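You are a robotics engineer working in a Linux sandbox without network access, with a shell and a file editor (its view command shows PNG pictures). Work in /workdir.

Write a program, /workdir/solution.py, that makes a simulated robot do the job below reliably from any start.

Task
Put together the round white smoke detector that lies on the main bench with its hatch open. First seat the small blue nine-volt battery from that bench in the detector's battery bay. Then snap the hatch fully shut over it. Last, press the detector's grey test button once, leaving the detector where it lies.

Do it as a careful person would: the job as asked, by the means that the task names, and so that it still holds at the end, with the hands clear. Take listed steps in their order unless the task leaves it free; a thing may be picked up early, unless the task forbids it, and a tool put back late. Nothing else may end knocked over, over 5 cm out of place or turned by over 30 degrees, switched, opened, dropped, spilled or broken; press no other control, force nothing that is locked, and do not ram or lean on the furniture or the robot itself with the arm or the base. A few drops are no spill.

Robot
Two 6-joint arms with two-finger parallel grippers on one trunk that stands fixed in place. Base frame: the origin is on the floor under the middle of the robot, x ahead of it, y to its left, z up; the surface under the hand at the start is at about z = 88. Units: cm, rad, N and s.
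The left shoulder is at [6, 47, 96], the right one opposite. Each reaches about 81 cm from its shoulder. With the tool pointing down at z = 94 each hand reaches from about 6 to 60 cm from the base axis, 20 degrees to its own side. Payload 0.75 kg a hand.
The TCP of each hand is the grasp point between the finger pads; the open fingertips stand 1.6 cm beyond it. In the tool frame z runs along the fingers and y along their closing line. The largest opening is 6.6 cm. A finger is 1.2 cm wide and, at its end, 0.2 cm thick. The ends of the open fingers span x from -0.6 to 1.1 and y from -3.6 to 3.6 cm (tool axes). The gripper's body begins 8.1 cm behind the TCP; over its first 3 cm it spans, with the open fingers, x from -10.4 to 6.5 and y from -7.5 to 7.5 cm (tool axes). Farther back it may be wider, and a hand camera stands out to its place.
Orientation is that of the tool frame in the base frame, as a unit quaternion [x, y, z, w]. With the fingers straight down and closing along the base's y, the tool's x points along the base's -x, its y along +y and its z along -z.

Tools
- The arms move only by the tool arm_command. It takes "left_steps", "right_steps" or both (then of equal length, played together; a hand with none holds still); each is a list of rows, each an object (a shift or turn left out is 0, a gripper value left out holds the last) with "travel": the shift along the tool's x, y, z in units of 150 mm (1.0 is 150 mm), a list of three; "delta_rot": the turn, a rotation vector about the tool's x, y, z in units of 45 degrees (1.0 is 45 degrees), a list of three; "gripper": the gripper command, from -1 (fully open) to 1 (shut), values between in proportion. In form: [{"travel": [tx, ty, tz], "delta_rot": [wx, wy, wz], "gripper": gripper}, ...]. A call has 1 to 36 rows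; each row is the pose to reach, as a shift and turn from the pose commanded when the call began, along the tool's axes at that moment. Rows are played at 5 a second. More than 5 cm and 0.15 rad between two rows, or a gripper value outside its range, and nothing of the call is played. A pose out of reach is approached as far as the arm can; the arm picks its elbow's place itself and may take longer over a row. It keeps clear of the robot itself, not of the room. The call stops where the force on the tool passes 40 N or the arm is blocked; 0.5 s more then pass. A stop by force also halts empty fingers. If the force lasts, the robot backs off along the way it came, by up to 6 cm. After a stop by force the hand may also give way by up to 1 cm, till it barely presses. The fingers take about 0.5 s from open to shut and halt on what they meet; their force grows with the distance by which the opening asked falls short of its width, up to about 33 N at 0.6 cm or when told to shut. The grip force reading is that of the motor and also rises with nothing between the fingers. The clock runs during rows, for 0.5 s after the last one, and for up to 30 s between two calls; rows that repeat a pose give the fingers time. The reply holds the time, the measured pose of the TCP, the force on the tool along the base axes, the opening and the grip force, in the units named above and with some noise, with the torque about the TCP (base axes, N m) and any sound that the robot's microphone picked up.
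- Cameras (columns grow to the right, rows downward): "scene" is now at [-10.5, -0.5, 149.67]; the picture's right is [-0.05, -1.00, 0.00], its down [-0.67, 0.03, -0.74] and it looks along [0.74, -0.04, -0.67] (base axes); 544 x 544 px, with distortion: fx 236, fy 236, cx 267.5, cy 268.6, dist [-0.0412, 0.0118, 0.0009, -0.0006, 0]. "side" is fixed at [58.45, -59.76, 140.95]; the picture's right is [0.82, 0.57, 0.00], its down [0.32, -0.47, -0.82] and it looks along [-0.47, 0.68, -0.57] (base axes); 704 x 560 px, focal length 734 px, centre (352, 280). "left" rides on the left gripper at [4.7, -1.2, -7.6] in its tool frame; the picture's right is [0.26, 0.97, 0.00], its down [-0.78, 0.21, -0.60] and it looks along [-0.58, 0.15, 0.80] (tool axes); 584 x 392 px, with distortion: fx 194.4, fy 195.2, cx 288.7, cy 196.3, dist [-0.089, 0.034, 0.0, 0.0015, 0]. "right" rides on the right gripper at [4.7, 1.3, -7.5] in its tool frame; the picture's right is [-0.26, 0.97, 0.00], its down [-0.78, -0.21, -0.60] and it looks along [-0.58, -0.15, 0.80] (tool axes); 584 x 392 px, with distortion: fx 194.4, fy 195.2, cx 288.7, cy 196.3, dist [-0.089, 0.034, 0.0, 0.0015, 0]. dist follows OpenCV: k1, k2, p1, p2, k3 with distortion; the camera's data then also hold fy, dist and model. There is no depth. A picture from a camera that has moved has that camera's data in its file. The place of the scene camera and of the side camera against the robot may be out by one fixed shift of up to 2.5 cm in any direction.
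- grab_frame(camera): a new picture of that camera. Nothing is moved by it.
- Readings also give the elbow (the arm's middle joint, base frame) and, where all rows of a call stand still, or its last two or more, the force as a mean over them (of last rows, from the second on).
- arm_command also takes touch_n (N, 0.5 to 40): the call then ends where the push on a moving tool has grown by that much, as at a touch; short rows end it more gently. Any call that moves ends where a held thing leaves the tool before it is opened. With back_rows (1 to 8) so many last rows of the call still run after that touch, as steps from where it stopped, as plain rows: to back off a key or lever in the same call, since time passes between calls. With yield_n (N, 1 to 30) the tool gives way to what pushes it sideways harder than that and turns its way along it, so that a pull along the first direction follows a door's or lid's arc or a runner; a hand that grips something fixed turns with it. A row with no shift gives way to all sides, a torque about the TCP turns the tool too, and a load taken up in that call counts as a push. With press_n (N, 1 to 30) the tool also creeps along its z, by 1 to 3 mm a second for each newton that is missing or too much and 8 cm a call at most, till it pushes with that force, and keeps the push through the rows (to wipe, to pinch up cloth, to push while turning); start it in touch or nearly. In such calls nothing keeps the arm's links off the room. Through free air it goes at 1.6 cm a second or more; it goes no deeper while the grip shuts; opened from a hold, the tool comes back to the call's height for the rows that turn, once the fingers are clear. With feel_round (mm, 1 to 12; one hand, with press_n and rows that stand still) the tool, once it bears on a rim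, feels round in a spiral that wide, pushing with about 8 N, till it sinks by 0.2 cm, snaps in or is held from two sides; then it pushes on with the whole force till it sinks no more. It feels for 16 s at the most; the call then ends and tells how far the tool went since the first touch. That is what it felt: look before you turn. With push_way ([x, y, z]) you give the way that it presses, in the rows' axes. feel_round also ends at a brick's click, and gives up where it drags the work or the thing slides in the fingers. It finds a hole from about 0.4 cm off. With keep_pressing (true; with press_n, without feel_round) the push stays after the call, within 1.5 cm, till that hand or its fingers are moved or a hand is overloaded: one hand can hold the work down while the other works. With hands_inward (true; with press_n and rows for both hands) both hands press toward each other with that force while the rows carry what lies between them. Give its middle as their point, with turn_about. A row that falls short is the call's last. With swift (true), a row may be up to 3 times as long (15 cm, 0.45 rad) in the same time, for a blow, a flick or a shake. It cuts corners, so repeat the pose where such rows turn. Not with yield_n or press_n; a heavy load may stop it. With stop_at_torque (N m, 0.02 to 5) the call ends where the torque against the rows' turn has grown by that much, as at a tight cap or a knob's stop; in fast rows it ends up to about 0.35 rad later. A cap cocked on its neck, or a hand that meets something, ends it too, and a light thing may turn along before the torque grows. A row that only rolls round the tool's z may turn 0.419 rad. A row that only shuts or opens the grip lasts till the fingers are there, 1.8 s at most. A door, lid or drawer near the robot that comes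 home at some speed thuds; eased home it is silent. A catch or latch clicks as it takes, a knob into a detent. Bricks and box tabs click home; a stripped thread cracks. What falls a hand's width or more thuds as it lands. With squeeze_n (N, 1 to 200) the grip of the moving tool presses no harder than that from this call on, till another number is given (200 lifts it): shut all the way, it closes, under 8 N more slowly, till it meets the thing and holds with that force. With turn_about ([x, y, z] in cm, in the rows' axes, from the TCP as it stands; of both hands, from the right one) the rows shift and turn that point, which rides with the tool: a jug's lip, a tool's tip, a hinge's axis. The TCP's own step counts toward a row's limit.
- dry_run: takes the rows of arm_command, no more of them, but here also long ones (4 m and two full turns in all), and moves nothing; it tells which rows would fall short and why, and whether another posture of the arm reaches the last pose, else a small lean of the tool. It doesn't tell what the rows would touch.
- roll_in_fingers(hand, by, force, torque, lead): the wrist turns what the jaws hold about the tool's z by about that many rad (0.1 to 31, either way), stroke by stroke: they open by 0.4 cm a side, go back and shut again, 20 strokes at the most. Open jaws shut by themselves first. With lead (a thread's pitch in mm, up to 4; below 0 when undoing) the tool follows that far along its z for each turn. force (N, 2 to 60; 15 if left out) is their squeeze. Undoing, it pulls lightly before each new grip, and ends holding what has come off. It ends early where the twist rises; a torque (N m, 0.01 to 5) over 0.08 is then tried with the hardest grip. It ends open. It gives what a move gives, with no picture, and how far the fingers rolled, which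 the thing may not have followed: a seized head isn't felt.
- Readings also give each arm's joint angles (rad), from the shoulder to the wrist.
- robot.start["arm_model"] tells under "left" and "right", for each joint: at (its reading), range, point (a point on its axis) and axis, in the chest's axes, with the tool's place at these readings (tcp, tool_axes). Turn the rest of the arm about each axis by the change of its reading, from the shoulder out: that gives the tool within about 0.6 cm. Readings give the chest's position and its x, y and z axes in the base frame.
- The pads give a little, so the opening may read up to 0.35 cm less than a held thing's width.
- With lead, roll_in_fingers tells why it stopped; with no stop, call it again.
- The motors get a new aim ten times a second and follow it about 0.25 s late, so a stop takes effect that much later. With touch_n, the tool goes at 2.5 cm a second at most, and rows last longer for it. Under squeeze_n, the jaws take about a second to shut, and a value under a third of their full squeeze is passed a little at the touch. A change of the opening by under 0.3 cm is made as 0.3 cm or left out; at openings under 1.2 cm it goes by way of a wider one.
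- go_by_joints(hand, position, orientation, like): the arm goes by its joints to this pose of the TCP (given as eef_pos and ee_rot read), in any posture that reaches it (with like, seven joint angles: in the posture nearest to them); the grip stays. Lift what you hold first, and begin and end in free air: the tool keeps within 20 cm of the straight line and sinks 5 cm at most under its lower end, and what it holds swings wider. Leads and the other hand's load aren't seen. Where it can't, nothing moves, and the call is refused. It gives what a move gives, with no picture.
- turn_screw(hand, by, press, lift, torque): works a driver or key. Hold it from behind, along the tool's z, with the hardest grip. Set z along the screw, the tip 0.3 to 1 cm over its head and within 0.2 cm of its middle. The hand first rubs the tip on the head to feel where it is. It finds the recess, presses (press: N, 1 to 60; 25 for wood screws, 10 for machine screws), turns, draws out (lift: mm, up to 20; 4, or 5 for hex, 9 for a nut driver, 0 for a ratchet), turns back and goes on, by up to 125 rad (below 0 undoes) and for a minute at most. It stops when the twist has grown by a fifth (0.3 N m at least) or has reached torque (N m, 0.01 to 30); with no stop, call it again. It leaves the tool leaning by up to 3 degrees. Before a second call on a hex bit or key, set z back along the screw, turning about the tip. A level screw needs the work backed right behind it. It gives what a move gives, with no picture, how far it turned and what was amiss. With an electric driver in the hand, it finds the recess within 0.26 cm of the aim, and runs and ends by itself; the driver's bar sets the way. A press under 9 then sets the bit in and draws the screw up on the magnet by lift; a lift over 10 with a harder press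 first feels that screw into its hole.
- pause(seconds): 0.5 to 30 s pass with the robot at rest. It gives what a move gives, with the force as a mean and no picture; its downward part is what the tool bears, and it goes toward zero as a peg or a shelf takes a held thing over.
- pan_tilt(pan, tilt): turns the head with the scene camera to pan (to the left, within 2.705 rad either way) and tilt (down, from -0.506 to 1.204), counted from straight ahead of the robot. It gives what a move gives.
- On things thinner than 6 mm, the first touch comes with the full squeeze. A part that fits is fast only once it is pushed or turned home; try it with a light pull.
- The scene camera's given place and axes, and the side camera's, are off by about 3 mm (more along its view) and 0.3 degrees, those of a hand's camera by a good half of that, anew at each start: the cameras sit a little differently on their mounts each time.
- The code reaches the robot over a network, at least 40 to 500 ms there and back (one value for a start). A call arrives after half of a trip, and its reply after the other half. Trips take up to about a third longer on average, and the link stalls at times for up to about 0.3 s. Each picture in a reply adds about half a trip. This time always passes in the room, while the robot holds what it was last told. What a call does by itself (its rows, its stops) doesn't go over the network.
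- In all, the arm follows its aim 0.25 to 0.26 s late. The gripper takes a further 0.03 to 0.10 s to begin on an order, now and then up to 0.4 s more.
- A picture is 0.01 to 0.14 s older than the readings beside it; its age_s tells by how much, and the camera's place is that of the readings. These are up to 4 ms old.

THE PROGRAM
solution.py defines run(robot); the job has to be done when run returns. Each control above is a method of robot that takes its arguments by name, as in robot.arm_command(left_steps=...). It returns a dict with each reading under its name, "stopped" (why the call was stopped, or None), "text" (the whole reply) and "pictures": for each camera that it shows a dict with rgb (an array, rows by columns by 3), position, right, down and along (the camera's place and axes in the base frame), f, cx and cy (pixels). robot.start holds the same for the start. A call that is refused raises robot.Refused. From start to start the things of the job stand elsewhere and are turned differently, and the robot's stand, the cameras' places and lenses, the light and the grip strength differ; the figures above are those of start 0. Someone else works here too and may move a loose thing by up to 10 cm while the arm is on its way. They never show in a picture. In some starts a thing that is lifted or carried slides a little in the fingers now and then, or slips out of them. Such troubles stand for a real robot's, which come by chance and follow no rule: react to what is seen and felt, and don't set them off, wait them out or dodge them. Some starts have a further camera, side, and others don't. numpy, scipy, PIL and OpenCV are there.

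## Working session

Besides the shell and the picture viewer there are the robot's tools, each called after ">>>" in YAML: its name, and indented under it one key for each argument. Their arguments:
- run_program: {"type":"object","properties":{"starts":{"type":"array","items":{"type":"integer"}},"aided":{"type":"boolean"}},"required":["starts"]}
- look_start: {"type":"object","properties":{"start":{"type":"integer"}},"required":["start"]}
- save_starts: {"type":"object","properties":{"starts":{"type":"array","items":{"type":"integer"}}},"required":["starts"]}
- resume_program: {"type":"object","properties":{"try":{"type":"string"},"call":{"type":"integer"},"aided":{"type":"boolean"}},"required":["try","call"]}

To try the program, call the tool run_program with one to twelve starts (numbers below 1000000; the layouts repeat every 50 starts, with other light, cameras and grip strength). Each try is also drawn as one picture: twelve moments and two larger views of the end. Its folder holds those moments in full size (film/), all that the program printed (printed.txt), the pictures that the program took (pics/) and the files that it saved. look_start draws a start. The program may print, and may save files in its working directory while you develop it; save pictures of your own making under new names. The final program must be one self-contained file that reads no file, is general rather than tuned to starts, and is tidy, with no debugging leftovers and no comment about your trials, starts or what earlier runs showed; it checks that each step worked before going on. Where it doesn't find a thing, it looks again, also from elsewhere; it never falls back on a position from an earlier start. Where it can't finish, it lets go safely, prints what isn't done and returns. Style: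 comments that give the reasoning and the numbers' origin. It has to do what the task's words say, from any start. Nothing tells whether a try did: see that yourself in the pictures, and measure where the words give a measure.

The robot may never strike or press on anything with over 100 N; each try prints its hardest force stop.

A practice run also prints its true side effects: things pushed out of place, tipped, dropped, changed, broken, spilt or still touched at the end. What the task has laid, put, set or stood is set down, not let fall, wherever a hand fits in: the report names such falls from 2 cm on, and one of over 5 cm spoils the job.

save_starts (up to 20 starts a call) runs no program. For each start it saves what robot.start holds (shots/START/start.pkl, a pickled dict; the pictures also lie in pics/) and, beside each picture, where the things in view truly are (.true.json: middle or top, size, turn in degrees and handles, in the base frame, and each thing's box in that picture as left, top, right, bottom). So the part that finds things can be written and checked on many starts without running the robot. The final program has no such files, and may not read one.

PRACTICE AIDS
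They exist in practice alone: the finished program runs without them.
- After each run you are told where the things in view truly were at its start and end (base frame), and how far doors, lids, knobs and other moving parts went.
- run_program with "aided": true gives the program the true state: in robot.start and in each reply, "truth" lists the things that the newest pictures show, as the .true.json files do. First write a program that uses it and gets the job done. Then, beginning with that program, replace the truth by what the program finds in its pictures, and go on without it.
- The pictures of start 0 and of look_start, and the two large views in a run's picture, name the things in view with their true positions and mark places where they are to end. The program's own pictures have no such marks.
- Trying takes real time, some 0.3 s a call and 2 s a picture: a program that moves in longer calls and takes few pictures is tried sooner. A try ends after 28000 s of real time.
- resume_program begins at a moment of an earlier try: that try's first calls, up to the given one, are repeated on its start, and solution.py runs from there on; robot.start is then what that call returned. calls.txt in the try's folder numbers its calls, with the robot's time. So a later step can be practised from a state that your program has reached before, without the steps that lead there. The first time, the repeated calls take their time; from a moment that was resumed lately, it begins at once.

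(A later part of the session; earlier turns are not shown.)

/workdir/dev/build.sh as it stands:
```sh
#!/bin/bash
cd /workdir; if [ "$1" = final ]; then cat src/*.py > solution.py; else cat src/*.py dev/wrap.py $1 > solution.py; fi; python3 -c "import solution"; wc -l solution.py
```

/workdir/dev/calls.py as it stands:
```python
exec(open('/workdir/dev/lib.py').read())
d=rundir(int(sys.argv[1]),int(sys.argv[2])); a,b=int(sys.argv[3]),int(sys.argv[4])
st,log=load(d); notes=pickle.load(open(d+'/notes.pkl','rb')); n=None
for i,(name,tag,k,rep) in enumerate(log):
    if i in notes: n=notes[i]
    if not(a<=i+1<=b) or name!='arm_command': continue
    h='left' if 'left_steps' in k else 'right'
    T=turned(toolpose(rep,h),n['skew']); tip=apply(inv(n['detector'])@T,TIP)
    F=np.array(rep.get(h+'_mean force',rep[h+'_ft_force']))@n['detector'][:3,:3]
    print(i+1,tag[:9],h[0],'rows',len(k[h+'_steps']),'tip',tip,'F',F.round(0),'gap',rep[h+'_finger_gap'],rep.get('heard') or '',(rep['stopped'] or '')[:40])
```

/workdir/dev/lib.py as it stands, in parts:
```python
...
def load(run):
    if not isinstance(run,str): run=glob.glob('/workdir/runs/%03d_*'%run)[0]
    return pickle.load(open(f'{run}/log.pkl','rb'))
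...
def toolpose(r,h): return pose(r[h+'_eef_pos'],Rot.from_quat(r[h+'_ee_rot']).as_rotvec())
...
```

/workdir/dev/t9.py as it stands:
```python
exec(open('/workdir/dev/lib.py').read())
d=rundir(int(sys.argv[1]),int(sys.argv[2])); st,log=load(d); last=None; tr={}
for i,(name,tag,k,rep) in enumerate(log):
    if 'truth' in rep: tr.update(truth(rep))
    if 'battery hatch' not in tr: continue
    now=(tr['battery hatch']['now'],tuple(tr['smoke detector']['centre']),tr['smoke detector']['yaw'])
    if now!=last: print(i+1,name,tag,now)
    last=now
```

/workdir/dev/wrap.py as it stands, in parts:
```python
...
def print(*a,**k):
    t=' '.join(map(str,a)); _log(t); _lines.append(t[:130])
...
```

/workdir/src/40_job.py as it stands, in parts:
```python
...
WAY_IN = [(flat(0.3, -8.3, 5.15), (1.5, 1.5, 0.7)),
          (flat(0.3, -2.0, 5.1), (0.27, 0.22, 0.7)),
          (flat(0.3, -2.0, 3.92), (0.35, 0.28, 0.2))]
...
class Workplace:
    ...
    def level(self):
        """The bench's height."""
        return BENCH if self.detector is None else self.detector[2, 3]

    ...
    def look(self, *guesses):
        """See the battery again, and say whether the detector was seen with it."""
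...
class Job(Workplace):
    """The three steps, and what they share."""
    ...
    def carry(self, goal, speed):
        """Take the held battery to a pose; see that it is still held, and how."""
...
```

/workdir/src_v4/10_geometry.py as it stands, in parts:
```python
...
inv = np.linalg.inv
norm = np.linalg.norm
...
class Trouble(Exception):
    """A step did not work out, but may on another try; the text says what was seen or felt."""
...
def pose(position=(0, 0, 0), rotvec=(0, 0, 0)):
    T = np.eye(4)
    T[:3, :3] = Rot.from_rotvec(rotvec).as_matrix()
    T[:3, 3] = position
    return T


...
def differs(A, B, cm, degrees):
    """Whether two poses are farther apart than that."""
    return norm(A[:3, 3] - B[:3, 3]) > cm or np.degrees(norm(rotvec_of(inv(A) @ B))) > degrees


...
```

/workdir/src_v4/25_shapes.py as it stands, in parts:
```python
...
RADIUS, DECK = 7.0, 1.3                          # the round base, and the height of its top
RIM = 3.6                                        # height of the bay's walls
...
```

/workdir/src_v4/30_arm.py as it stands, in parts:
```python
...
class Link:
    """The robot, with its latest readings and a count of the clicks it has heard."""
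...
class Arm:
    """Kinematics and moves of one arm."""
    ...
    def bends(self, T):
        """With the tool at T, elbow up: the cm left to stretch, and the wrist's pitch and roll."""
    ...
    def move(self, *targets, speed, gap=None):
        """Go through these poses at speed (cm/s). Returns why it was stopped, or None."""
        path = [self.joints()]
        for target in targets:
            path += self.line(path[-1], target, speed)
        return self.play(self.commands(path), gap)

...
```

>>> run_program:
  starts: [42,109,57,30,35,113,80,28]
  aided: true

```text
start 42: the program ran to its end; ended at 138 s after 59 calls; force stops 0; side effects: none; picture: runs/029_start42/film.png
truly, at the start (base frame, cm): nine-volt battery middle [35.1, -31.2, 88.8], turned 0.0 degrees; detector battery bay top [38.0, -0.1, 89.2], turned -90.0 degrees; battery hatch middle [41.1, 0.0, 94.8], turned to 105.0 degrees (shut 0.0, open 105.0); detector test button middle [43.0, 1.0, 92.2], slid to -0.0 (shut 0.0, open 0.4); battery contact springs middle [38.0, -2.5, 90.2], slid to -0.0 (shut 0.0, open 0.5); smoke detector middle [40.0, 0.0, 89.8], turned -90.0 degrees; filled trim board middle [60.0, -30.0, 88.9], turned -88.0 degrees; marked drawer front middle [64.0, 2.0, 90.1], turned -90.0 degrees
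truly, at the end (base frame, cm): nine-volt battery middle [37.8, -0.2, 90.0], turned -90.0 degrees; detector battery bay top [37.8, -0.3, 89.2], turned -90.0 degrees; battery hatch middle [36.8, -0.2, 91.6], turned to -0.0 degrees (shut 0.0, open 105.0); detector test button middle [42.8, 0.8, 92.2], slid to -0.0 (shut 0.0, open 0.4); battery contact springs middle [37.8, -2.8, 90.2], slid to 0.08 (shut 0.0, open 0.5); filled trim board middle [60.0, -30.0, 88.9], turned -88.0 degrees; mitred return piece middle [57.0, -50.0, 88.9], turned -90.0 degrees; freshly filled sample board middle [35.0, -68.0, 88.9], turned -93.0 degrees; smoke detector middle [39.8, -0.2, 89.8], turned -90.0 degrees; mitred return piece middle [57.0, -57.5, 88.9], turned -85.0 degrees; freshly glued block middle [31.0, 74.0, 90.5], turned -88.0 degrees
truly, parts that move: battery hatch turns from 0 (shut) to 105 (open) degrees: 105 at the start, -0 to 105 on the way, -0 at the end; detector test button slides from 0 (shut) to 4 (open) mm: -0 at the start, -0 to 4 on the way, -0 at the end; battery contact springs slides from 0 (shut) to 5 (open) mm: -0 at the start, -0 to 0.8 on the way, 0.8 at the end; glue gun switch turns from -25 (shut) to 25 (open) degrees: -25 at the start, -25 to -25 on the way, -25 at the end
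#49 shut_hatch click
#56 press_button click
Done: the battery is seated, the hatch is shut and the test button has been pressed.
END calls 59 pictures 20 clock [138.2] cpu 13

start 109: the program ran to its end; ended at 162 s after 75 calls; force stops 0; side effects: none; picture: runs/029_start109/film.png
truly, at the start (base frame, cm): nine-volt battery middle [36.7, -14.5, 88.8], turned 29.0 degrees; detector battery bay top [43.0, 4.9, 89.2], turned -90.0 degrees; battery hatch middle [46.1, 5.0, 94.8], turned to 105.0 degrees (shut 0.0, open 105.0); detector test button middle [48.0, 6.0, 92.2], slid to -0.0 (shut 0.0, open 0.4); battery contact springs middle [43.0, 2.5, 90.2], slid to -0.0 (shut 0.0, open 0.5); smoke detector middle [45.0, 5.0, 89.8], turned -90.0 degrees; filled trim board middle [65.0, -25.0, 88.9], turned -88.0 degrees
truly, at the end (base frame, cm): nine-volt battery middle [43.1, 5.2, 90.0], turned -91.0 degrees; detector battery bay top [43.0, 5.0, 89.2], turned -91.0 degrees; battery hatch middle [42.0, 5.2, 91.6], turned to -0.0 degrees (shut 0.0, open 105.0); detector test button middle [48.0, 6.1, 92.2], slid to -0.0 (shut 0.0, open 0.4); freshly filled sample board middle [40.0, -63.0, 88.9], turned -93.0 degrees; smoke detector middle [45.0, 5.1, 89.8], turned -91.0 degrees; battery contact springs middle [42.9, 2.5, 90.2], slid to 0.08 (shut 0.0, open 0.5); mitred return piece middle [62.0, -45.0, 88.9], turned -90.0 degrees
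truly, parts that move: battery hatch turns from 0 (shut) to 105 (open) degrees: 105 at the start, -0 to 105 on the way, -0 at the end; detector test button slides from 0 (shut) to 4 (open) mm: -0 at the start, -0 to 4 on the way, -0 at the end; battery contact springs slides from 0 (shut) to 5 (open) mm: -0 at the start, -0 to 1.2 on the way, 0.8 at the end; glue gun switch turns from -25 (shut) to 25 (open) degrees: -25 at the start, -25 to -25 on the way, -25 at the end; glue gun trigger slides from 0 (shut) to 9 (open) mm: -0 at the start, -0 to -0 on the way, -0 at the end; middle runner screw slides from 0 (shut) to 14 (open) mm: 0 at the start, 0 to 0 on the way, 0 at the end
Trying again: the battery is not where it was.
#65 shut_hatch click
#72 press_button click
Done: the battery is seated, the hatch is shut and the test button has been pressed.
END calls 75 pictures 25 clock [162.2] cpu 19

start 57: the program ran to its end; ended at 261 s after 122 calls; force stops 1, the hardest at 40 N; side effects: none; picture: runs/029_start57/film.png
truly, at the start (base frame, cm): nine-volt battery middle [46.9, -12.6, 88.8], turned 93.0 degrees; detector battery bay top [43.0, 4.9, 89.2], turned -90.0 degrees; battery hatch middle [46.1, 5.0, 94.8], turned to 105.0 degrees (shut 0.0, open 105.0); detector test button middle [48.0, 6.0, 92.2], slid to -0.0 (shut 0.0, open 0.4); freshly filled sample board middle [40.0, -63.0, 88.9], turned -93.0 degrees; smoke detector middle [45.0, 5.0, 89.8], turned -90.0 degrees; glued casing on backer middle [41.0, -90.0, 89.5], turned -88.0 degrees; glued casing on backer middle [52.0, -90.0, 89.5], turned -90.0 degrees; sleeved cable splice middle [65.0, -70.0, 88.5], turned 4.0 degrees; sleeved cable splice middle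 [65.0, -65.0, 88.5], turned 0.0 degrees; mitred return piece middle [62.0, -52.5, 88.9], turned -85.0 degrees; brad strip middle [65.0, -79.0, 88.1], turned -90.0 degrees; brad strip middle [65.0, -86.5, 88.1], turned -87.0 degrees; mitred return piece middle [62.0, -45.0, 88.9], turned -90.0 degrees; brad strip middle [65.0, -94.0, 88.1], turned -84.0 degrees; marked drawer front middle [69.0, 7.0, 90.1], turned -90.0 degrees
truly, at the end (base frame, cm): nine-volt battery middle [42.7, 3.4, 90.0], turned -83.0 degrees; detector battery bay top [42.8, 3.3, 89.2], turned -83.0 degrees; battery hatch middle [41.8, 3.2, 91.6], turned to -0.0 degrees (shut 0.0, open 105.0); detector test button middle [47.6, 5.0, 92.2], slid to -0.0 (shut 0.0, open 0.4); freshly filled sample board middle [40.0, -63.0, 88.9], turned -93.0 degrees; smoke detector middle [44.7, 3.6, 89.8], turned -83.0 degrees; mitred return piece middle [62.0, -45.0, 88.9], turned -90.0 degrees
truly, parts that move: battery hatch turns from 0 (shut) to 105 (open) degrees: 105 at the start, -0 to 105 on the way, -0 at the end; detector test button slides from 0 (shut) to 4 (open) mm: -0 at the start, -0 to 4 on the way, -0 at the end; battery contact springs slides from 0 (shut) to 5 (open) mm: -0 at the start, -0 to 0.8 on the way, 0.8 at the end; glue gun trigger slides from 0 (shut) to 9 (open) mm: -0 at the start, -0 to -0 on the way, -0 at the end; glue gun switch turns from -25 (shut) to 25 (open) degrees: -25 at the start, -25 to -25 on the way, -25 at the end; right runner screw slides from 0 (shut) to 14 (open) mm: 14 at the start, 14 to 14 on the way, 14 at the end
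#42 insert stopped in row 3 (right hand): the force on the tool passed its limit at 40 N (the readings are from after the stop); t
Trying again: the right hand was stopped: stopped in row 3 (right hand): the force on the tool passed its limit at 40 N (the readi
Trying again: the battery is not in sight.
#112 shut_hatch click
#119 press_button click
Done: the battery is seated, the hatch is shut and the test button has been pressed.
END calls 122 pictures 42 clock [260.5] cpu 31

start 30: the program ran to its end; ended at 131 s after 53 calls; force stops 0; side effects: none; picture: runs/029_start30/film.png
truly, at the start (base frame, cm): nine-volt battery middle [51.3, -10.6, 88.8], turned -26.0 degrees; detector battery bay top [43.0, -0.1, 89.2], turned -90.0 degrees; battery hatch middle [46.1, 0.0, 94.8], turned to 105.0 degrees (shut 0.0, open 105.0); detector test button middle [48.0, 1.0, 92.2], slid to -0.0 (shut 0.0, open 0.4); battery contact springs middle [43.0, -2.5, 90.2], slid to -0.0 (shut 0.0, open 0.5); smoke detector middle [45.0, 0.0, 89.8], turned -90.0 degrees; filled trim board middle [65.0, -30.0, 88.9], turned -88.0 degrees
truly, at the end (base frame, cm): nine-volt battery middle [43.1, 0.1, 90.0], turned -90.0 degrees; detector battery bay top [43.0, -0.1, 89.2], turned -90.0 degrees; battery hatch middle [42.0, 0.0, 91.6], turned to -0.0 degrees (shut 0.0, open 105.0); detector test button middle [48.0, 1.0, 92.2], slid to -0.0 (shut 0.0, open 0.4); battery contact springs middle [43.0, -2.6, 90.2], slid to 0.08 (shut 0.0, open 0.5); freshly filled sample board middle [40.0, -68.0, 88.9], turned -93.0 degrees; smoke detector middle [45.0, 0.0, 89.8], turned -90.0 degrees
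truly, parts that move: battery hatch turns from 0 (shut) to 105 (open) degrees: 105 at the start, -0 to 105 on the way, -0 at the end; detector test button slides from 0 (shut) to 4 (open) mm: -0 at the start, -0 to 4 on the way, -0 at the end; battery contact springs slides from 0 (shut) to 5 (open) mm: -0 at the start, -0 to 0.8 on the way, 0.8 at the end; glue gun switch turns from -25 (shut) to 25 (open) degrees: -25 at the start, -25 to -25 on the way, -25 at the end; glue gun trigger slides from 0 (shut) to 9 (open) mm: -0 at the start, -0 to -0 on the way, -0 at the end
#44 sweep_hatch click
#50 press_button click
Done: the battery is seated, the hatch is shut and the test button has been pressed.
END calls 53 pictures 19 clock [130.6] cpu 13

start 35: the program ran to its end; ended at 122 s after 60 calls; force stops 0; side effects: none; picture: runs/029_start35/film.png
truly, at the start (base frame, cm): nine-volt battery middle [43.0, -24.3, 88.8], turned -96.0 degrees; detector battery bay top [43.0, -0.1, 89.2], turned -90.0 degrees; battery hatch middle [46.1, 0.0, 94.8], turned to 105.0 degrees (shut 0.0, open 105.0); detector test button middle [48.0, 1.0, 92.2], slid to -0.0 (shut 0.0, open 0.4); battery contact springs middle [43.0, -2.5, 90.2], slid to -0.0 (shut 0.0, open 0.5); smoke detector middle [45.0, 0.0, 89.8], turned -90.0 degrees; filled trim board middle [65.0, -30.0, 88.9], turned -88.0 degrees
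truly, at the end (base frame, cm): nine-volt battery middle [42.6, -0.1, 90.0], turned -90.0 degrees; detector battery bay top [42.8, -0.2, 89.2], turned -90.0 degrees; battery hatch middle [41.8, -0.1, 91.6], turned to -0.0 degrees (shut 0.0, open 105.0); detector test button middle [47.8, 0.9, 92.2], slid to -0.0 (shut 0.0, open 0.4); battery contact springs middle [42.8, -2.7, 90.2], slid to 0.08 (shut 0.0, open 0.5); freshly filled sample board middle [40.0, -68.0, 88.9], turned -93.0 degrees; smoke detector middle [44.8, -0.1, 89.8], turned -90.0 degrees; mitred return piece middle [62.0, -50.0, 88.9], turned -90.0 degrees; filled trim board middle [65.0, -30.0, 88.9], turned -88.0 degrees
truly, parts that move: battery hatch turns from 0 (shut) to 105 (open) degrees: 105 at the start, -0 to 105 on the way, -0 at the end; detector test button slides from 0 (shut) to 4 (open) mm: -0 at the start, -0 to 4 on the way, -0 at the end; battery contact springs slides from 0 (shut) to 5 (open) mm: -0 at the start, -0 to 0.8 on the way, 0.8 at the end; glue gun switch turns from -25 (shut) to 25 (open) degrees: -25 at the start, -25 to -25 on the way, -25 at the end; glue gun trigger slides from 0 (shut) to 9 (open) mm: -0 at the start, -0 to -0 on the way, -0 at the end; right runner screw slides from 0 (shut) to 14 (open) mm: 14 at the start, 14 to 14 on the way, 14 at the end
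Trying again: the battery is not where it was.
#51 sweep_hatch click
#57 press_button click
Done: the battery is seated, the hatch is shut and the test button has been pressed.
END calls 60 pictures 22 clock [121.8] cpu 14

start 113: the program ran to its end; ended at 138 s after 63 calls; force stops 0; side effects: none; picture: runs/029_start113/film.png
truly, at the start (base frame, cm): nine-volt battery middle [43.9, -23.8, 88.8], turned 177.0 degrees; detector battery bay top [38.0, -0.1, 89.2], turned -90.0 degrees; battery hatch middle [41.1, 0.0, 94.8], turned to 105.0 degrees (shut 0.0, open 105.0); detector test button middle [43.0, 1.0, 92.2], slid to -0.0 (shut 0.0, open 0.4); battery contact springs middle [38.0, -2.5, 90.2], slid to -0.0 (shut 0.0, open 0.5); smoke detector middle [40.0, 0.0, 89.8], turned -90.0 degrees; filled trim board middle [60.0, -30.0, 88.9], turned -88.0 degrees; marked drawer front middle [64.0, 2.0, 90.1], turned -90.0 degrees
truly, at the end (base frame, cm): nine-volt battery middle [37.8, -0.2, 90.0], turned -89.0 degrees; detector battery bay top [37.9, -0.3, 89.2], turned -89.0 degrees; battery hatch middle [37.0, -0.2, 91.6], turned to -0.0 degrees (shut 0.0, open 105.0); detector test button middle [42.9, 0.8, 92.2], slid to -0.0 (shut 0.0, open 0.4); battery contact springs middle [38.0, -2.8, 90.2], slid to 0.08 (shut 0.0, open 0.5); smoke detector middle [39.9, -0.2, 89.8], turned -89.0 degrees; filled trim board middle [60.0, -30.0, 88.9], turned -88.0 degrees; freshly filled sample board middle [35.0, -68.0, 88.9], turned -93.0 degrees; mitred return piece middle [57.0, -50.0, 88.9], turned -90.0 degrees; freshly glued block middle [31.0, 74.0, 90.5], turned -88.0 degrees
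truly, parts that move: battery hatch turns from 0 (shut) to 105 (open) degrees: 105 at the start, 0 to 105 on the way, -0 at the end; detector test button slides from 0 (shut) to 4 (open) mm: -0 at the start, -0 to 4 on the way, -0 at the end; battery contact springs slides from 0 (shut) to 5 (open) mm: -0 at the start, -0 to 0.8 on the way, 0.8 at the end; glue gun switch turns from -25 (shut) to 25 (open) degrees: -25 at the start, -25 to -25 on the way, -25 at the end; glue gun trigger slides from 0 (shut) to 9 (open) mm: -0 at the start, -0 to -0 on the way, -0 at the end; right runner screw slides from 0 (shut) to 14 (open) mm: 14 at the start, 14 to 14 on the way, 14 at the end; middle runner screw slides from 0 (shut) to 14 (open) mm: 0 at the start, 0 to 0 on the way, 0 at the end
Trying again: the battery is not in sight.
#54 sweep_hatch click
#60 press_button click
Done: the battery is seated, the hatch is shut and the test button has been pressed.
END calls 63 pictures 22 clock [137.7] cpu 16

start 80: the program ran to its end; ended at 166 s after 91 calls; force stops 0; side effects: none; picture: runs/029_start80/film.png
truly, at the start (base frame, cm): nine-volt battery middle [51.3, -10.6, 88.8], turned -26.0 degrees; detector battery bay top [43.0, -0.1, 89.2], turned -90.0 degrees; battery hatch middle [46.1, 0.0, 94.8], turned to 105.0 degrees (shut 0.0, open 105.0); detector test button middle [48.0, 1.0, 92.2], slid to -0.0 (shut 0.0, open 0.4); smoke detector middle [45.0, 0.0, 89.8], turned -90.0 degrees; filled trim board middle [65.0, -30.0, 88.9], turned -88.0 degrees
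truly, at the end (base frame, cm): nine-volt battery middle [43.0, 0.1, 90.0], turned -90.0 degrees; detector battery bay top [43.0, 0.0, 89.2], turned -90.0 degrees; battery hatch middle [42.0, 0.1, 91.6], turned to -0.0 degrees (shut 0.0, open 105.0); detector test button middle [48.0, 1.1, 92.2], slid to -0.0 (shut 0.0, open 0.4); freshly filled sample board middle [40.0, -68.0, 88.9], turned -93.0 degrees; smoke detector middle [45.0, 0.1, 89.8], turned -90.0 degrees
truly, parts that move: battery hatch turns from 0 (shut) to 105 (open) degrees: 105 at the start, -0 to 105 on the way, -0 at the end; detector test button slides from 0 (shut) to 4 (open) mm: -0 at the start, -0 to 4 on the way, -0 at the end; glue gun switch turns from -25 (shut) to 25 (open) degrees: -25 at the start, -25 to -25 on the way, -25 at the end; glue gun trigger slides from 0 (shut) to 9 (open) mm: -0 at the start, -0 to -0 on the way, -0 at the end; battery contact springs slides from 0 (shut) to 5 (open) mm: -0 at the start, -0 to 0.8 on the way, 0.8 at the end
#21 insert stopped in row 3 (right hand): the held thing left the tool; the commanded pose is now the measured one the held thing 
Trying again: the battery has slipped from the fingers.
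#36 pick stopped in row 5 (right hand): the held thing left the tool; the commanded pose is now the measured one the held thing le
Trying again: the battery has slipped from the fingers.
#81 shut_hatch click
#88 press_button click
Done: the battery is seated, the hatch is shut and the test button has been pressed.
END calls 91 pictures 31 clock [166.1] cpu 22

start 28: the program ran to its end; ended at 169 s after 74 calls; force stops 0; side effects: none; picture: runs/029_start28/film.png
truly, at the start (base frame, cm): nine-volt battery middle [39.0, -10.3, 88.8], turned 164.0 degrees; detector battery bay top [33.0, 4.9, 89.2], turned -90.0 degrees; battery hatch middle [36.1, 5.0, 94.8], turned to 105.0 degrees (shut 0.0, open 105.0); detector test button middle [38.0, 6.0, 92.2], slid to -0.0 (shut 0.0, open 0.4); battery contact springs middle [33.0, 2.5, 90.2], slid to -0.0 (shut 0.0, open 0.5); smoke detector middle [35.0, 5.0, 89.8], turned -90.0 degrees; marked drawer front middle [59.0, 7.0, 90.1], turned -90.0 degrees; filled trim board middle [55.0, -25.0, 88.9], turned -88.0 degrees
truly, at the end (base frame, cm): nine-volt battery middle [32.9, 5.2, 90.0], turned -90.0 degrees; detector battery bay top [33.0, 5.1, 89.2], turned -90.0 degrees; battery hatch middle [32.0, 5.2, 91.6], turned to -0.0 degrees (shut 0.0, open 105.0); detector test button middle [38.0, 6.2, 92.2], slid to -0.0 (shut 0.0, open 0.4); smoke detector middle [35.0, 5.2, 89.8], turned -90.0 degrees; mitred return piece middle [52.0, -45.0, 88.9], turned -90.0 degrees; battery contact springs middle [33.0, 2.6, 90.2], slid to 0.08 (shut 0.0, open 0.5); freshly filled sample board middle [30.0, -63.0, 88.9], turned -93.0 degrees; filled trim board middle [55.0, -25.0, 88.9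], turned -88.0 degrees; mitred return piece middle [52.0, -52.5, 88.9], turned -85.0 degrees
truly, parts that move: battery hatch turns from 0 (shut) to 105 (open) degrees: 105 at the start, -0 to 105 on the way, -0 at the end; detector test button slides from 0 (shut) to 4 (open) mm: -0 at the start, -0 to 4 on the way, -0 at the end; battery contact springs slides from 0 (shut) to 5 (open) mm: -0 at the start, -0 to 1.5 on the way, 0.8 at the end; glue gun trigger slides from 0 (shut) to 9 (open) mm: -0 at the start, -0 to -0 on the way, -0 at the end; glue gun switch turns from -25 (shut) to 25 (open) degrees: -25 at the start, -25 to -25 on the way, -25 at the end; middle runner screw slides from 0 (shut) to 14 (open) mm: 0 at the start, 0 to 0 on the way, 0 at the end
#64 shut_hatch click
#71 press_button click
Done: the battery is seated, the hatch is shut and the test button has been pressed.
END calls 74 pictures 26 clock [169.2] cpu 20
```

```bash
cd /workdir; python3 dev/t9.py 29 57; grep -n -B14 -A14 '#42 insert' runs/029_start57/trace.txt | cut -c1-260; python3 dev/calls.py 29 57 34 48; grep -l 'sweep_hatch click' runs/02[25]*/trace.txt; for s in 42 109 57 30 35 113 80 28; do python3 dev/t9.py 29 $s | grep sweep; done; cat dev/raw.py
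```

```text
1 grab_frame  (105.0, (45.0, 5.0, 89.8), -90.0)
45 arm_command set_down (105.0, (44.8, 3.8, 89.8), -85.0)
48 arm_command set_down (105.0, (44.8, 4.0, 89.8), -85.0)
89 arm_command insert (105.0, (44.9, 3.6, 89.8), -83.0)
90 arm_command insert (105.0, (44.9, 3.5, 89.8), -83.0)
95 arm_command push_home (105.0, (44.9, 3.6, 89.8), -83.0)
96 arm_command push_home (105.0, (44.8, 3.5, 89.8), -83.0)
108 arm_command sweep_hatch (9.1, (44.8, 3.5, 89.8), -83.0)
112 arm_command shut_hatch (-0.0, (44.8, 3.5, 89.8), -83.0)
120 arm_command press_button (-0.0, (44.7, 3.6, 89.8), -83.0)
12- #21 r look=Fals g4.8 d [45.1 4.9 88.4] y-89 | [17.6 1.5 2.9] y-176 l1 | T [17.8 1.9 3.5] y-177 l0 d [45.0 5.0] y-90 h105
13->> set_down #21 t=40
14- #23 r look=True g4.8 d [44.5 5.2 87.9] y-88 | [12.2 1.2 3.8] y-13 l3 | T [12.3 1.4 3.8] y-12 l3 d [45.0 5.0] y-90 h105
15- #27 r look=True g6.6 d [44.5 5.2 87.9] y-88 | [11.9 1.3 0.7] y-11 l1 | T [12.0 1.4 0.8] y-11 l0 d [45.0 5.0] y-90 h105
16->> plan #27 t=53
17-   plan right yaw 90 tilt 33 -
18->> pick #27 t=53
19- #30 r look=True g6.6 d [44.1 5.1 87.6] y-88 | [12.0 1.5 0.8] y-11 l1 | T [12.0 1.4 0.8] y-11 l0 d [45.0 5.0] y-90 h105
20- #32 r look=True g6.6 d [44.3 5.1 87.6] y-88 | [11.9 1.5 0.7] y-11 l3 | T [12.0 1.4 0.8] y-11 l0 d [45.0 5.0] y-90 h105
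21- #34 r look=True g6.6 d [44.3 5.1 87.3] y-88 | [12.1 1.3 1.0] y-11 l2 | T [12.0 1.4 0.8] y-11 l0 d [45.0 5.0] y-90 h105
22- #37 r look=True g4.8 d [44.3 5.1 87.4] y-88 | [12.1 1.2 2.9] y-11 l1 | T [12.1 1.3 2.8] y-11 l0 d [45.0 5.0] y-90 h105
23->> insert #37 t=70
24- #39 r look=True g4.8 d [44.6 5.5 87.5] y-88 | [0.8 -8.5 5.4] y-0 l0 | T [0.8 -8.6 5.3] y-1 l1 d [45.0 5.0] y-90 h105
25- #41 r look=True g4.8 d [44.7 5.3 87.6] y-87 | [-0.1 -2.3 5.0] y-1 l1 | T [-0.1 -2.3 5.0] y-1 l0 d [45.0 5.0] y-90 h105
26:#42 insert stopped in row 3 (right hand): the force on the tool passed its limit at 40 N (the readings are from after the stop); the commanded pose is now the measured one the force on the tool passed its limit at 40 N (the readings are from after the stop)
27-Trying again: the right hand was stopped: stopped in row 3 (right hand): the force on the tool passed its limit at 40 N (the readings are from after the stop); the commanded pose is now the measured one.
28->> let_go #42 t=80
29- #44 r look=True g4.8 d [44.7 5.3 87.6] y-87 | [0.3 -2.0 5.5] y0 l0 | T [0.3 -2.0 5.4] y0 l1 d [45.0 5.0] y-90 h105
30->> set_down #44 t=82
31- #46 r look=True g4.8 d [44.2 3.9 87.6] y-84 | [10.9 0.8 3.4] y-3 l2 | T [10.8 0.8 3.4] y-4 l1 d [44.8 3.8] y-85 h105
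32- #51 r look=True g6.6 d [44.1 3.9 87.6] y-83 | [11.0 0.8 0.9] y-4 l3 | T [11.0 0.8 0.8] y-4 l0 d [44.8 4.0] y-85 h105
33->> inspect_detector #52 t=97
34- #55 r inspect_d=True g6.6 d [44.4 4.3 87.5] y-83 | [11.3 0.3 0.9] y-5 l3 | T [11.0 0.8 0.8] y-4 l0 d [44.8 4.0] y-85 h105
35->> locate_battery #55 t=101
36- #57 r locate_ba=None g6.6 d [43.9 4.2 87.6] y-83 | [11.0 0.9 0.6] y-5 l3 | T [11.0 0.8 0.8] y-4 l0 d [44.8 4.0] y-85 h105
37->> plan #57 t=104
38-   plan right yaw 180 tilt 27 [43.1 -18.9 88.5] y-100 l0
39->> pick #57 t=104
40- #60 r look=True g4.5 d [44.5 4.1 88.3] y-83 | [11.0 0.7 0.8] y-5 l1 | T [11.0 0.8 0.8] y-4 l0 d [44.8 4.0] y-85 h105
35 pick r rows 3 tip [12.07  1.31  1.13] F [ 3. -2.  5.] gap 4.78  
36 pick r rows 5 tip [12.19  1.13  3.08] F [  1.  -1. -10.] gap 4.78  
38 insert r rows 15 tip [ 0.56 -8.28  5.47] F [25. -9. -4.] gap 4.78  
40 insert r rows 11 tip [ 0.12 -2.1   5.21] F [ 32. -17.  -5.] gap 4.78  
42 insert r rows 3 tip [ 0.25 -1.98  4.84] F [-32.  16.   1.] gap 4.78  stopped in row 3 (right hand): the force
43 let_go r rows 3 tip [ 0.31 -2.04  5.47] F [ 30. -15.  -6.] gap 4.78  
45 set_down r rows 14 tip [12.24  0.89  3.53] F [ 16. -13.  -2.] gap 4.78  
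47 set_down r rows 7 tip [10.98  0.85  0.96] F [ 2. -1.  5.] gap 4.78  
48 set_down r rows 3 tip [10.99  0.86  0.97] F [ 0.  0. -0.] gap 6.58  
runs/025_start108/trace.txt
runs/025_start111/trace.txt
runs/025_start119/trace.txt
45 arm_command sweep_hatch (12.0, (40.0, 0.0, 89.8), -90.0)
61 arm_command sweep_hatch (9.3, (45.0, 5.1, 89.8), -91.0)
108 arm_command sweep_hatch (9.1, (44.8, 3.5, 89.8), -83.0)
44 arm_command sweep_hatch (0.1, (45.0, 0.0, 89.8), -90.0)
51 arm_command sweep_hatch (0.1, (44.9, 0.0, 89.8), -90.0)
54 arm_command sweep_hatch (0.1, (40.0, -0.1, 89.8), -89.0)
77 arm_command sweep_hatch (9.8, (45.0, 0.1, 89.8), -90.0)
60 arm_command sweep_hatch (10.4, (35.1, 5.3, 89.8), -91.0)
exec(open('/workdir/dev/lib.py').read())
r,s=int(sys.argv[1]),int(sys.argv[2]); want=[int(x)-1 for x in sys.argv[3].split(',')]
st,log=load(rundir(r,s))
ims=[]
for i in want:
    for c,p in log[i][3]['pictures'].items():
        im=p['rgb']
        if im.shape[0]!=392: im=np.pad(cv2.resize(im,(392,392)),((0,0),(0,192),(0,0)))
        ims.append(label(im,f'#{i+1} {c} {log[i][1]}'))
sheet(ims,min(3,len(ims)))
```

```bash
cd /workdir; cat > dev/t15.py <<'E'
exec(open('/workdir/dev/lib.py').read())
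class R: Refused=Exception
rows=[]; stops=[]
for d in sorted(glob.glob('/workdir/runs/02[0-9]_*/log.pkl')):
    d=d[:-8]; st,log=load(d); r=R(); r.start=st; link=Link(r); arms={n:Arm(link,n) for n in ('left','right')}
    for i,(name,tag,k,rep) in enumerate(log):
        if name!='arm_command': continue
        h='left' if 'left_steps' in k else 'right'
        slack=arms[h].bends(toolpose(rep,h))[0]; F=norm(rep[h+'_ft_force'])
        rows.append((slack,F,tag,d[-12:],i+1))
        if rep['stopped'] and 'force' in rep['stopped']: stops.append((d[-12:],i+1,tag,round(slack,1),round(F)))
S=np.array([r[:2] for r in rows]); print(len(set(r[3] for r in rows)),'tries',stops)
for a,b in zip((-1,1,1.5,2,2.5,3,4,5,7,10),(1,1.5,2,2.5,3,4,5,7,10,40)):
    m=(S[:,0]>=a)&(S[:,0]<b)
    if m.any(): print(a,b,m.sum(),np.percentile(S[m,1],[50,90,100]).round(0))
for r in sorted(rows,key=lambda r:-r[1])[:14]: print(round(r[0],1),round(r[1]),*r[2:])
E
python3 dev/t15.py; sed -n 296,306p src/40_job*; grep -n "class Solid" -A32 src/10_geometry*
```

```text
44 tries [('/029_start57', 42, 'insert', np.float64(1.8), 32)]
-1 1 1 [33. 33. 33.]
1 1.5 7 [35. 38. 38.]
1.5 2 37 [32. 36. 37.]
2 2.5 72 [28. 33. 37.]
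2.5 3 63 [28. 32. 37.]
3 4 173 [20. 31. 34.]
4 5 237 [22. 29. 34.]
5 7 324 [18. 26. 30.]
7 10 293 [17. 24. 27.]
10 40 615 [12. 19. 24.]
1.4 38 insert 029_start109 36
1.8 37 insert 025_start109 35
2.4 37 insert /022_start57 47
1.3 37 insert /029_start57 40
1.9 37 insert 029_start109 38
1.5 37 insert /022_start57 55
1.7 37 insert /022_start57 45
2.7 37 insert /022_start57 49
2.9 36 insert /022_start57 56
1.1 36 set_down /029_start57 26
1.9 35 inspect_detector /022_start57 63
2.0 35 inspect_detector /022_start72 28
2.1 35 set_down /029_start57 24
2.0 35  025_start100 54
        goals = [flat(*place, yaw) for place in self.spots() for yaw in np.radians(np.arange(0, 360, 20))]
        goals = [(self.best_way_in(goal), goal) for goal in goals]
        for hand, (grip, width) in itertools.product(self.hands, BENCH_GRIPS):
            start = battery @ grip
            first = min(self.margin(hand, start, opening(width)), 2.0) - self.doubt(hand, grip)
            for (onward, next_hand, (next_grip, _)), goal in goals:
                if min(first, onward) > max(margin + 0.7, -1.5):
                    least = min(first, onward, self.margin(hand, goal @ grip, opening(width)))
                    # Of equally safe moves take the short one, with little rolling of the wrists.
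                    rolls = (hand.bends(goal @ grip)[2] - hand.bends(start)[2],
                             next_hand.bends(self.detector @ next_grip)[2] - next_hand.bends(goal @ next_grip)[2])
119:class Solid:
120-    """A convex body."""
121-
122-    def __init__(self, corners, planes=None):
123-        self.corners = corners
124-        self.planes = np.unique(ConvexHull(corners).equations.round(6), axis=0) if planes is None else planes
125-
126-    def moved(self, T):
127-        return Solid(apply(T, self.corners), self.planes @ inv(T))
128-
129-    def distance(self, points):
130-        """How far points lie outside it, at the least."""
131-        return (points @ self.planes[:, :3].T + self.planes[:, 3]).max(-1)
132-
133-    def outline(self, eye):
134-        """Its closed silhouette, anticlockwise as seen from eye."""
135-        rays = self.corners - eye
136-        along = unit(rays.mean(0))
137-        across = unit(np.cross(along, (0.6, 0.8, 0.01)))
138-        seen = rays @ np.column_stack([across, np.cross(across, along)]) / (rays @ along)[:, None]
139-        order = ConvexHull(seen).vertices
140-        return self.corners[np.r_[order, order[0]]]
141-
142-    def hides(self, points, eye):
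143-        """Which points lie behind it, by more than the 0.25 cm that its own edges may."""
144-        rays = points - eye
145-        rate = rays @ self.planes[:, :3].T
146-        cut = -(self.planes @ np.r_[eye, 1]) / np.where(np.abs(rate) < 1e-9, 1e-9, rate)
147-        enter, leave = np.where(rate < 0, cut, 0).max(1), np.where(rate < 0, 1, cut).min(1)
148-        return enter < np.minimum(leave, 1 - 0.25 / norm(rays, axis=1))
149-
150-
151-def hidden(points, eye, solids):
```

```bash
cd /workdir; python3 - <<'E'
import glob
f=glob.glob('src/40_job*')[0]; s=open(f).read()
def rep(old,new):
    global s
    assert s.count(old)==1,old; s=s.replace(old,new)
rep('''    def go(self, *targets, speed, gap=None):
        """A move that should meet nothing."""
        stopped = self.hand.move(*targets, speed=speed, gap=gap)
        if stopped:
            raise Trouble(f'the {self.hand.name} hand was stopped: {stopped}')
''','''    def check_stop(self, stopped, target):
        """A stop is a trouble unless the hand has arrived.

        Near full stretch, the joints' friction alone reads as nearly the 40 N that stop a
        move. A true 40 N would hold the soft arm back by well over 1 cm.
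        """
        if stopped and differs(self.hand.pose(), target, 1, 8):
            raise Trouble(f'the {self.hand.name} hand was stopped: {stopped}')

    def go(self, *targets, speed, gap=None):
        """A move that should meet nothing."""
        self.check_stop(self.hand.move(*targets, speed=speed, gap=gap), targets[-1])
''')
rep('''        if stopped:
            raise Trouble(f'the {hand.name} hand was stopped: {stopped}')
        return self.look()''','''        self.check_stop(stopped, target)
        return self.look()''')
rep('''self.level() + RIM + 1.5)), speed=4)
''','''self.level() + RIM + 1.5)), speed=4)
                # From over the bay, the only way with room is the one that it came by.
                if norm((self.battery - self.detector)[:2, 3]) < RADIUS:
                    self.carry(self.detector @ WAY_IN[0][0], speed=4)
''')
open(f,'w').write(s)
E
cat > dev/force_abort.py <<'E'

# dev only: abort the first insertion at its last stage
_carry=Job.carry; _n=[0]
def _c(self,goal,speed):
    out=_carry(self,goal,speed)
    rel=inv(self.detector)@goal
    if not _n[0] and abs(rel[1,3]+2)<0.3 and abs(rel[0,3])<1 and rel[2,3]<4.4:
        _n[0]=1; raise Trouble('TEST abort in the bay')
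    return out
Job.carry=_c
E
dev/build.sh dev/force_abort.py
```

```text
1642 solution.py
```

>>> run_program:
  starts: [57,109,42,36]
  aided: true

```text
start 57: the program ran to its end; ended at 333 s after 165 calls; force stops 2, the hardest at 40 N; side effects: none; picture: runs/030_start57/film.png
truly, at the start (base frame, cm): nine-volt battery middle [46.9, -12.6, 88.8], turned 93.0 degrees; detector battery bay top [43.0, 4.9, 89.2], turned -90.0 degrees; battery hatch middle [46.1, 5.0, 94.8], turned to 105.0 degrees (shut 0.0, open 105.0); detector test button middle [48.0, 6.0, 92.2], slid to -0.0 (shut 0.0, open 0.4); freshly filled sample board middle [40.0, -63.0, 88.9], turned -93.0 degrees; smoke detector middle [45.0, 5.0, 89.8], turned -90.0 degrees; glued casing on backer middle [41.0, -90.0, 89.5], turned -88.0 degrees; glued casing on backer middle [52.0, -90.0, 89.5], turned -90.0 degrees; sleeved cable splice middle [65.0, -70.0, 88.5], turned 4.0 degrees; sleeved cable splice middle [65.0, -65.0, 88.5], turned 0.0 degrees; mitred return piece middle [62.0, -52.5, 88.9], turned -85.0 degrees; brad strip middle [65.0, -79.0, 88.1], turned -90.0 degrees; brad strip middle [65.0, -86.5, 88.1], turned -87.0 degrees; mitred return piece middle [62.0, -45.0, 88.9], turned -90.0 degrees; brad strip middle [65.0, -94.0, 88.1], turned -84.0 degrees; marked drawer front middle [69.0, 7.0, 90.1], turned -90.0 degrees
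truly, at the end (base frame, cm): nine-volt battery middle [55.5, -7.2, 88.8], turned -88.0 degrees; detector battery bay top [43.0, 4.9, 89.2], turned -90.0 degrees; battery hatch middle [46.1, 5.0, 94.8], turned to 105.0 degrees (shut 0.0, open 105.0); detector test button middle [48.0, 6.0, 92.2], slid to -0.0 (shut 0.0, open 0.4); freshly filled sample board middle [40.0, -63.0, 88.9], turned -93.0 degrees; smoke detector middle [45.0, 5.0, 89.8], turned -90.0 degrees; mitred return piece middle [62.0, -45.0, 88.9], turned -90.0 degrees
truly, parts that move: battery hatch turns from 0 (shut) to 105 (open) degrees: 105 at the start, 105 to 105 on the way, 105 at the end; detector test button slides from 0 (shut) to 4 (open) mm: -0 at the start, -0 to -0 on the way, -0 at the end; battery contact springs slides from 0 (shut) to 5 (open) mm: -0 at the start, -0 to -0 on the way, -0 at the end; glue gun trigger slides from 0 (shut) to 9 (open) mm: -0 at the start, -0 to -0 on the way, -0 at the end; glue gun switch turns from -25 (shut) to 25 (open) degrees: -25 at the start, -25 to -25 on the way, -25 at the end; right runner screw slides from 0 (shut) to 14 (open) mm: 14 at the start, 14 to 14 on the way, 14 at the end
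Trying again: the battery is not where it was.
#33 set_down stopped in row 4 (right hand): the force on the tool passed its limit at 40 N (the readings are from after the stop);
Trying again: the right hand was stopped: stopped in row 4 (right hand): the force on the tool passed its limit at 40 N (the readi
Trying again: TEST abort in the bay.
Trying again: there is less room for this grip than it seemed.
Trying again: there is less room for this grip than it seemed.
Trying again: no hand can get at the battery and on to the bay.
Trying again: the hand cannot reach on with the battery as it is held.
Not done: seating the battery, shutting the hatch, pressing the test button; the hand cannot reach on with the battery as it is he
#159 set_down stopped in row 4 (right hand): the force on the tool passed its limit at 40 N (the readings are from after the stop)
END calls 165 pictures 61 clock [332.4] cpu 40

start 109: the program ran to its end; ended at 207 s after 112 calls; force stops 0; side effects: none; picture: runs/030_start109/film.png
truly, at the start (base frame, cm): nine-volt battery middle [36.7, -14.5, 88.8], turned 29.0 degrees; detector battery bay top [43.0, 4.9, 89.2], turned -90.0 degrees; battery hatch middle [46.1, 5.0, 94.8], turned to 105.0 degrees (shut 0.0, open 105.0); detector test button middle [48.0, 6.0, 92.2], slid to -0.0 (shut 0.0, open 0.4); battery contact springs middle [43.0, 2.5, 90.2], slid to -0.0 (shut 0.0, open 0.5); smoke detector middle [45.0, 5.0, 89.8], turned -90.0 degrees; filled trim board middle [65.0, -25.0, 88.9], turned -88.0 degrees
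truly, at the end (base frame, cm): nine-volt battery middle [42.8, 5.7, 90.0], turned -92.0 degrees; detector battery bay top [42.8, 5.6, 89.2], turned -92.0 degrees; battery hatch middle [41.9, 5.7, 91.6], turned to -0.0 degrees (shut 0.0, open 105.0); detector test button middle [47.9, 6.6, 92.2], slid to -0.0 (shut 0.0, open 0.4); freshly filled sample board middle [40.0, -63.0, 88.9], turned -93.0 degrees; smoke detector middle [44.8, 5.7, 89.8], turned -92.0 degrees; battery contact springs middle [42.8, 3.1, 90.2], slid to 0.08 (shut 0.0, open 0.5); mitred return piece middle [62.0, -45.0, 88.9], turned -90.0 degrees
truly, parts that move: battery hatch turns from 0 (shut) to 105 (open) degrees: 105 at the start, -0 to 105 on the way, -0 at the end; detector test button slides from 0 (shut) to 4 (open) mm: -0 at the start, -0 to 4 on the way, -0 at the end; battery contact springs slides from 0 (shut) to 5 (open) mm: -0 at the start, -0 to 1.6 on the way, 0.8 at the end; glue gun switch turns from -25 (shut) to 25 (open) degrees: -25 at the start, -25 to -25 on the way, -25 at the end; right runner screw slides from 0 (shut) to 14 (open) mm: 14 at the start, 14 to 14 on the way, 14 at the end; middle runner screw slides from 0 (shut) to 14 (open) mm: 0 at the start, 0 to 0 on the way, 0 at the end
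Trying again: TEST abort in the bay.
#57 pick stopped in row 5 (left hand): the held thing left the tool; the commanded pose is now the measured one the held thing lef
Trying again: the battery has slipped from the fingers.
#102 shut_hatch click
#109 press_button click
Done: the battery is seated, the hatch is shut and the test button has been pressed.
END calls 112 pictures 40 clock [207.0] cpu 26

start 42: the program ran to its end; ended at 202 s after 97 calls; force stops 0; side effects: none; picture: runs/030_start42/film.png
truly, at the start (base frame, cm): nine-volt battery middle [35.1, -31.2, 88.8], turned 0.0 degrees; detector battery bay top [38.0, -0.1, 89.2], turned -90.0 degrees; battery hatch middle [41.1, 0.0, 94.8], turned to 105.0 degrees (shut 0.0, open 105.0); detector test button middle [43.0, 1.0, 92.2], slid to -0.0 (shut 0.0, open 0.4); battery contact springs middle [38.0, -2.5, 90.2], slid to -0.0 (shut 0.0, open 0.5); smoke detector middle [40.0, 0.0, 89.8], turned -90.0 degrees; filled trim board middle [60.0, -30.0, 88.9], turned -88.0 degrees; marked drawer front middle [64.0, 2.0, 90.1], turned -90.0 degrees
truly, at the end (base frame, cm): nine-volt battery middle [37.9, -0.1, 90.0], turned -90.0 degrees; detector battery bay top [37.9, -0.2, 89.2], turned -90.0 degrees; battery hatch middle [36.9, -0.1, 91.6], turned to -0.0 degrees (shut 0.0, open 105.0); detector test button middle [42.9, 0.9, 92.2], slid to -0.0 (shut 0.0, open 0.4); battery contact springs middle [37.8, -2.7, 90.2], slid to 0.08 (shut 0.0, open 0.5); filled trim board middle [60.0, -30.0, 88.9], turned -88.0 degrees; mitred return piece middle [57.0, -50.0, 88.9], turned -90.0 degrees; freshly filled sample board middle [35.0, -68.0, 88.9], turned -93.0 degrees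; smoke detector middle [39.9, -0.1, 89.8], turned -90.0 degrees; mitred return piece middle [57.0, -57.5, 88.9], turned -85.0 degrees; freshly glued block middle [31.0, 74.0, 90.5], turned -88.0 degrees
truly, parts that move: battery hatch turns from 0 (shut) to 105 (open) degrees: 105 at the start, -0 to 105 on the way, -0 at the end; detector test button slides from 0 (shut) to 4 (open) mm: -0 at the start, -0 to 4 on the way, -0 at the end; battery contact springs slides from 0 (shut) to 5 (open) mm: -0 at the start, -0 to 1.9 on the way, 0.8 at the end; glue gun switch turns from -25 (shut) to 25 (open) degrees: -25 at the start, -25 to -25 on the way, -25 at the end; middle runner screw slides from 0 (shut) to 14 (open) mm: 0 at the start, 0 to 0 on the way, 0 at the end; right runner screw slides from 0 (shut) to 14 (open) mm: 14 at the start, 14 to 14 on the way, 14 at the end
Trying again: TEST abort in the bay.
#86 shut_hatch click
#94 press_button click
Done: the battery is seated, the hatch is shut and the test button has been pressed.
END calls 97 pictures 36 clock [201.5] cpu 24

start 36: the program ran to its end; ended at 204 s after 115 calls; force stops 0; side effects: none; picture: runs/030_start36/film.png
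truly, at the start (base frame, cm): nine-volt battery middle [33.5, -14.2, 88.8], turned -88.0 degrees; detector battery bay top [38.0, 14.9, 89.2], turned -90.0 degrees; battery hatch middle [41.1, 15.0, 94.8], turned to 105.0 degrees (shut 0.0, open 105.0); detector test button middle [43.0, 16.0, 92.2], slid to -0.0 (shut 0.0, open 0.4); battery contact springs middle [38.0, 12.5, 90.2], slid to -0.0 (shut 0.0, open 0.5); smoke detector middle [40.0, 15.0, 89.8], turned -90.0 degrees; marked drawer front middle [64.0, 17.0, 90.1], turned -90.0 degrees; filled trim board middle [60.0, -15.0, 88.9], turned -88.0 degrees; middle runner screw middle [64.0, 55.0, 91.0], slid to 0.0 (shut 0.0, open 1.4)
truly, at the end (base frame, cm): nine-volt battery middle [38.2, 15.2, 90.0], turned -90.0 degrees; detector battery bay top [38.0, 15.1, 89.2], turned -90.0 degrees; battery hatch middle [37.0, 15.2, 91.6], turned to -0.0 degrees (shut 0.0, open 105.0); detector test button middle [43.0, 16.2, 92.2], slid to -0.0 (shut 0.0, open 0.4); freshly filled sample board middle [35.0, -53.0, 88.9], turned -93.0 degrees; smoke detector middle [40.0, 15.2, 89.8], turned -90.0 degrees; mitred return piece middle [57.0, -35.0, 88.9], turned -90.0 degrees; mitred return piece middle [57.0, -42.5, 88.9], turned -85.0 degrees; filled trim board middle [60.0, -15.0, 88.9], turned -88.0 degrees
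truly, parts that move: battery hatch turns from 0 (shut) to 105 (open) degrees: 105 at the start, -0 to 105 on the way, -0 at the end; detector test button slides from 0 (shut) to 4 (open) mm: -0 at the start, -0 to 4 on the way, -0 at the end; battery contact springs slides from 0 (shut) to 5 (open) mm: -0 at the start, -0 to 0.9 on the way, 0.8 at the end; middle runner screw slides from 0 (shut) to 14 (open) mm: 0 at the start, 0 to 0 on the way, 0 at the end
Trying again: the battery is not where it was.
Trying again: TEST abort in the bay.
#105 shut_hatch click
#112 press_button click
Done: the battery is seated, the hatch is shut and the test button has been pressed.
END calls 115 pictures 42 clock [203.6] cpu 31
```

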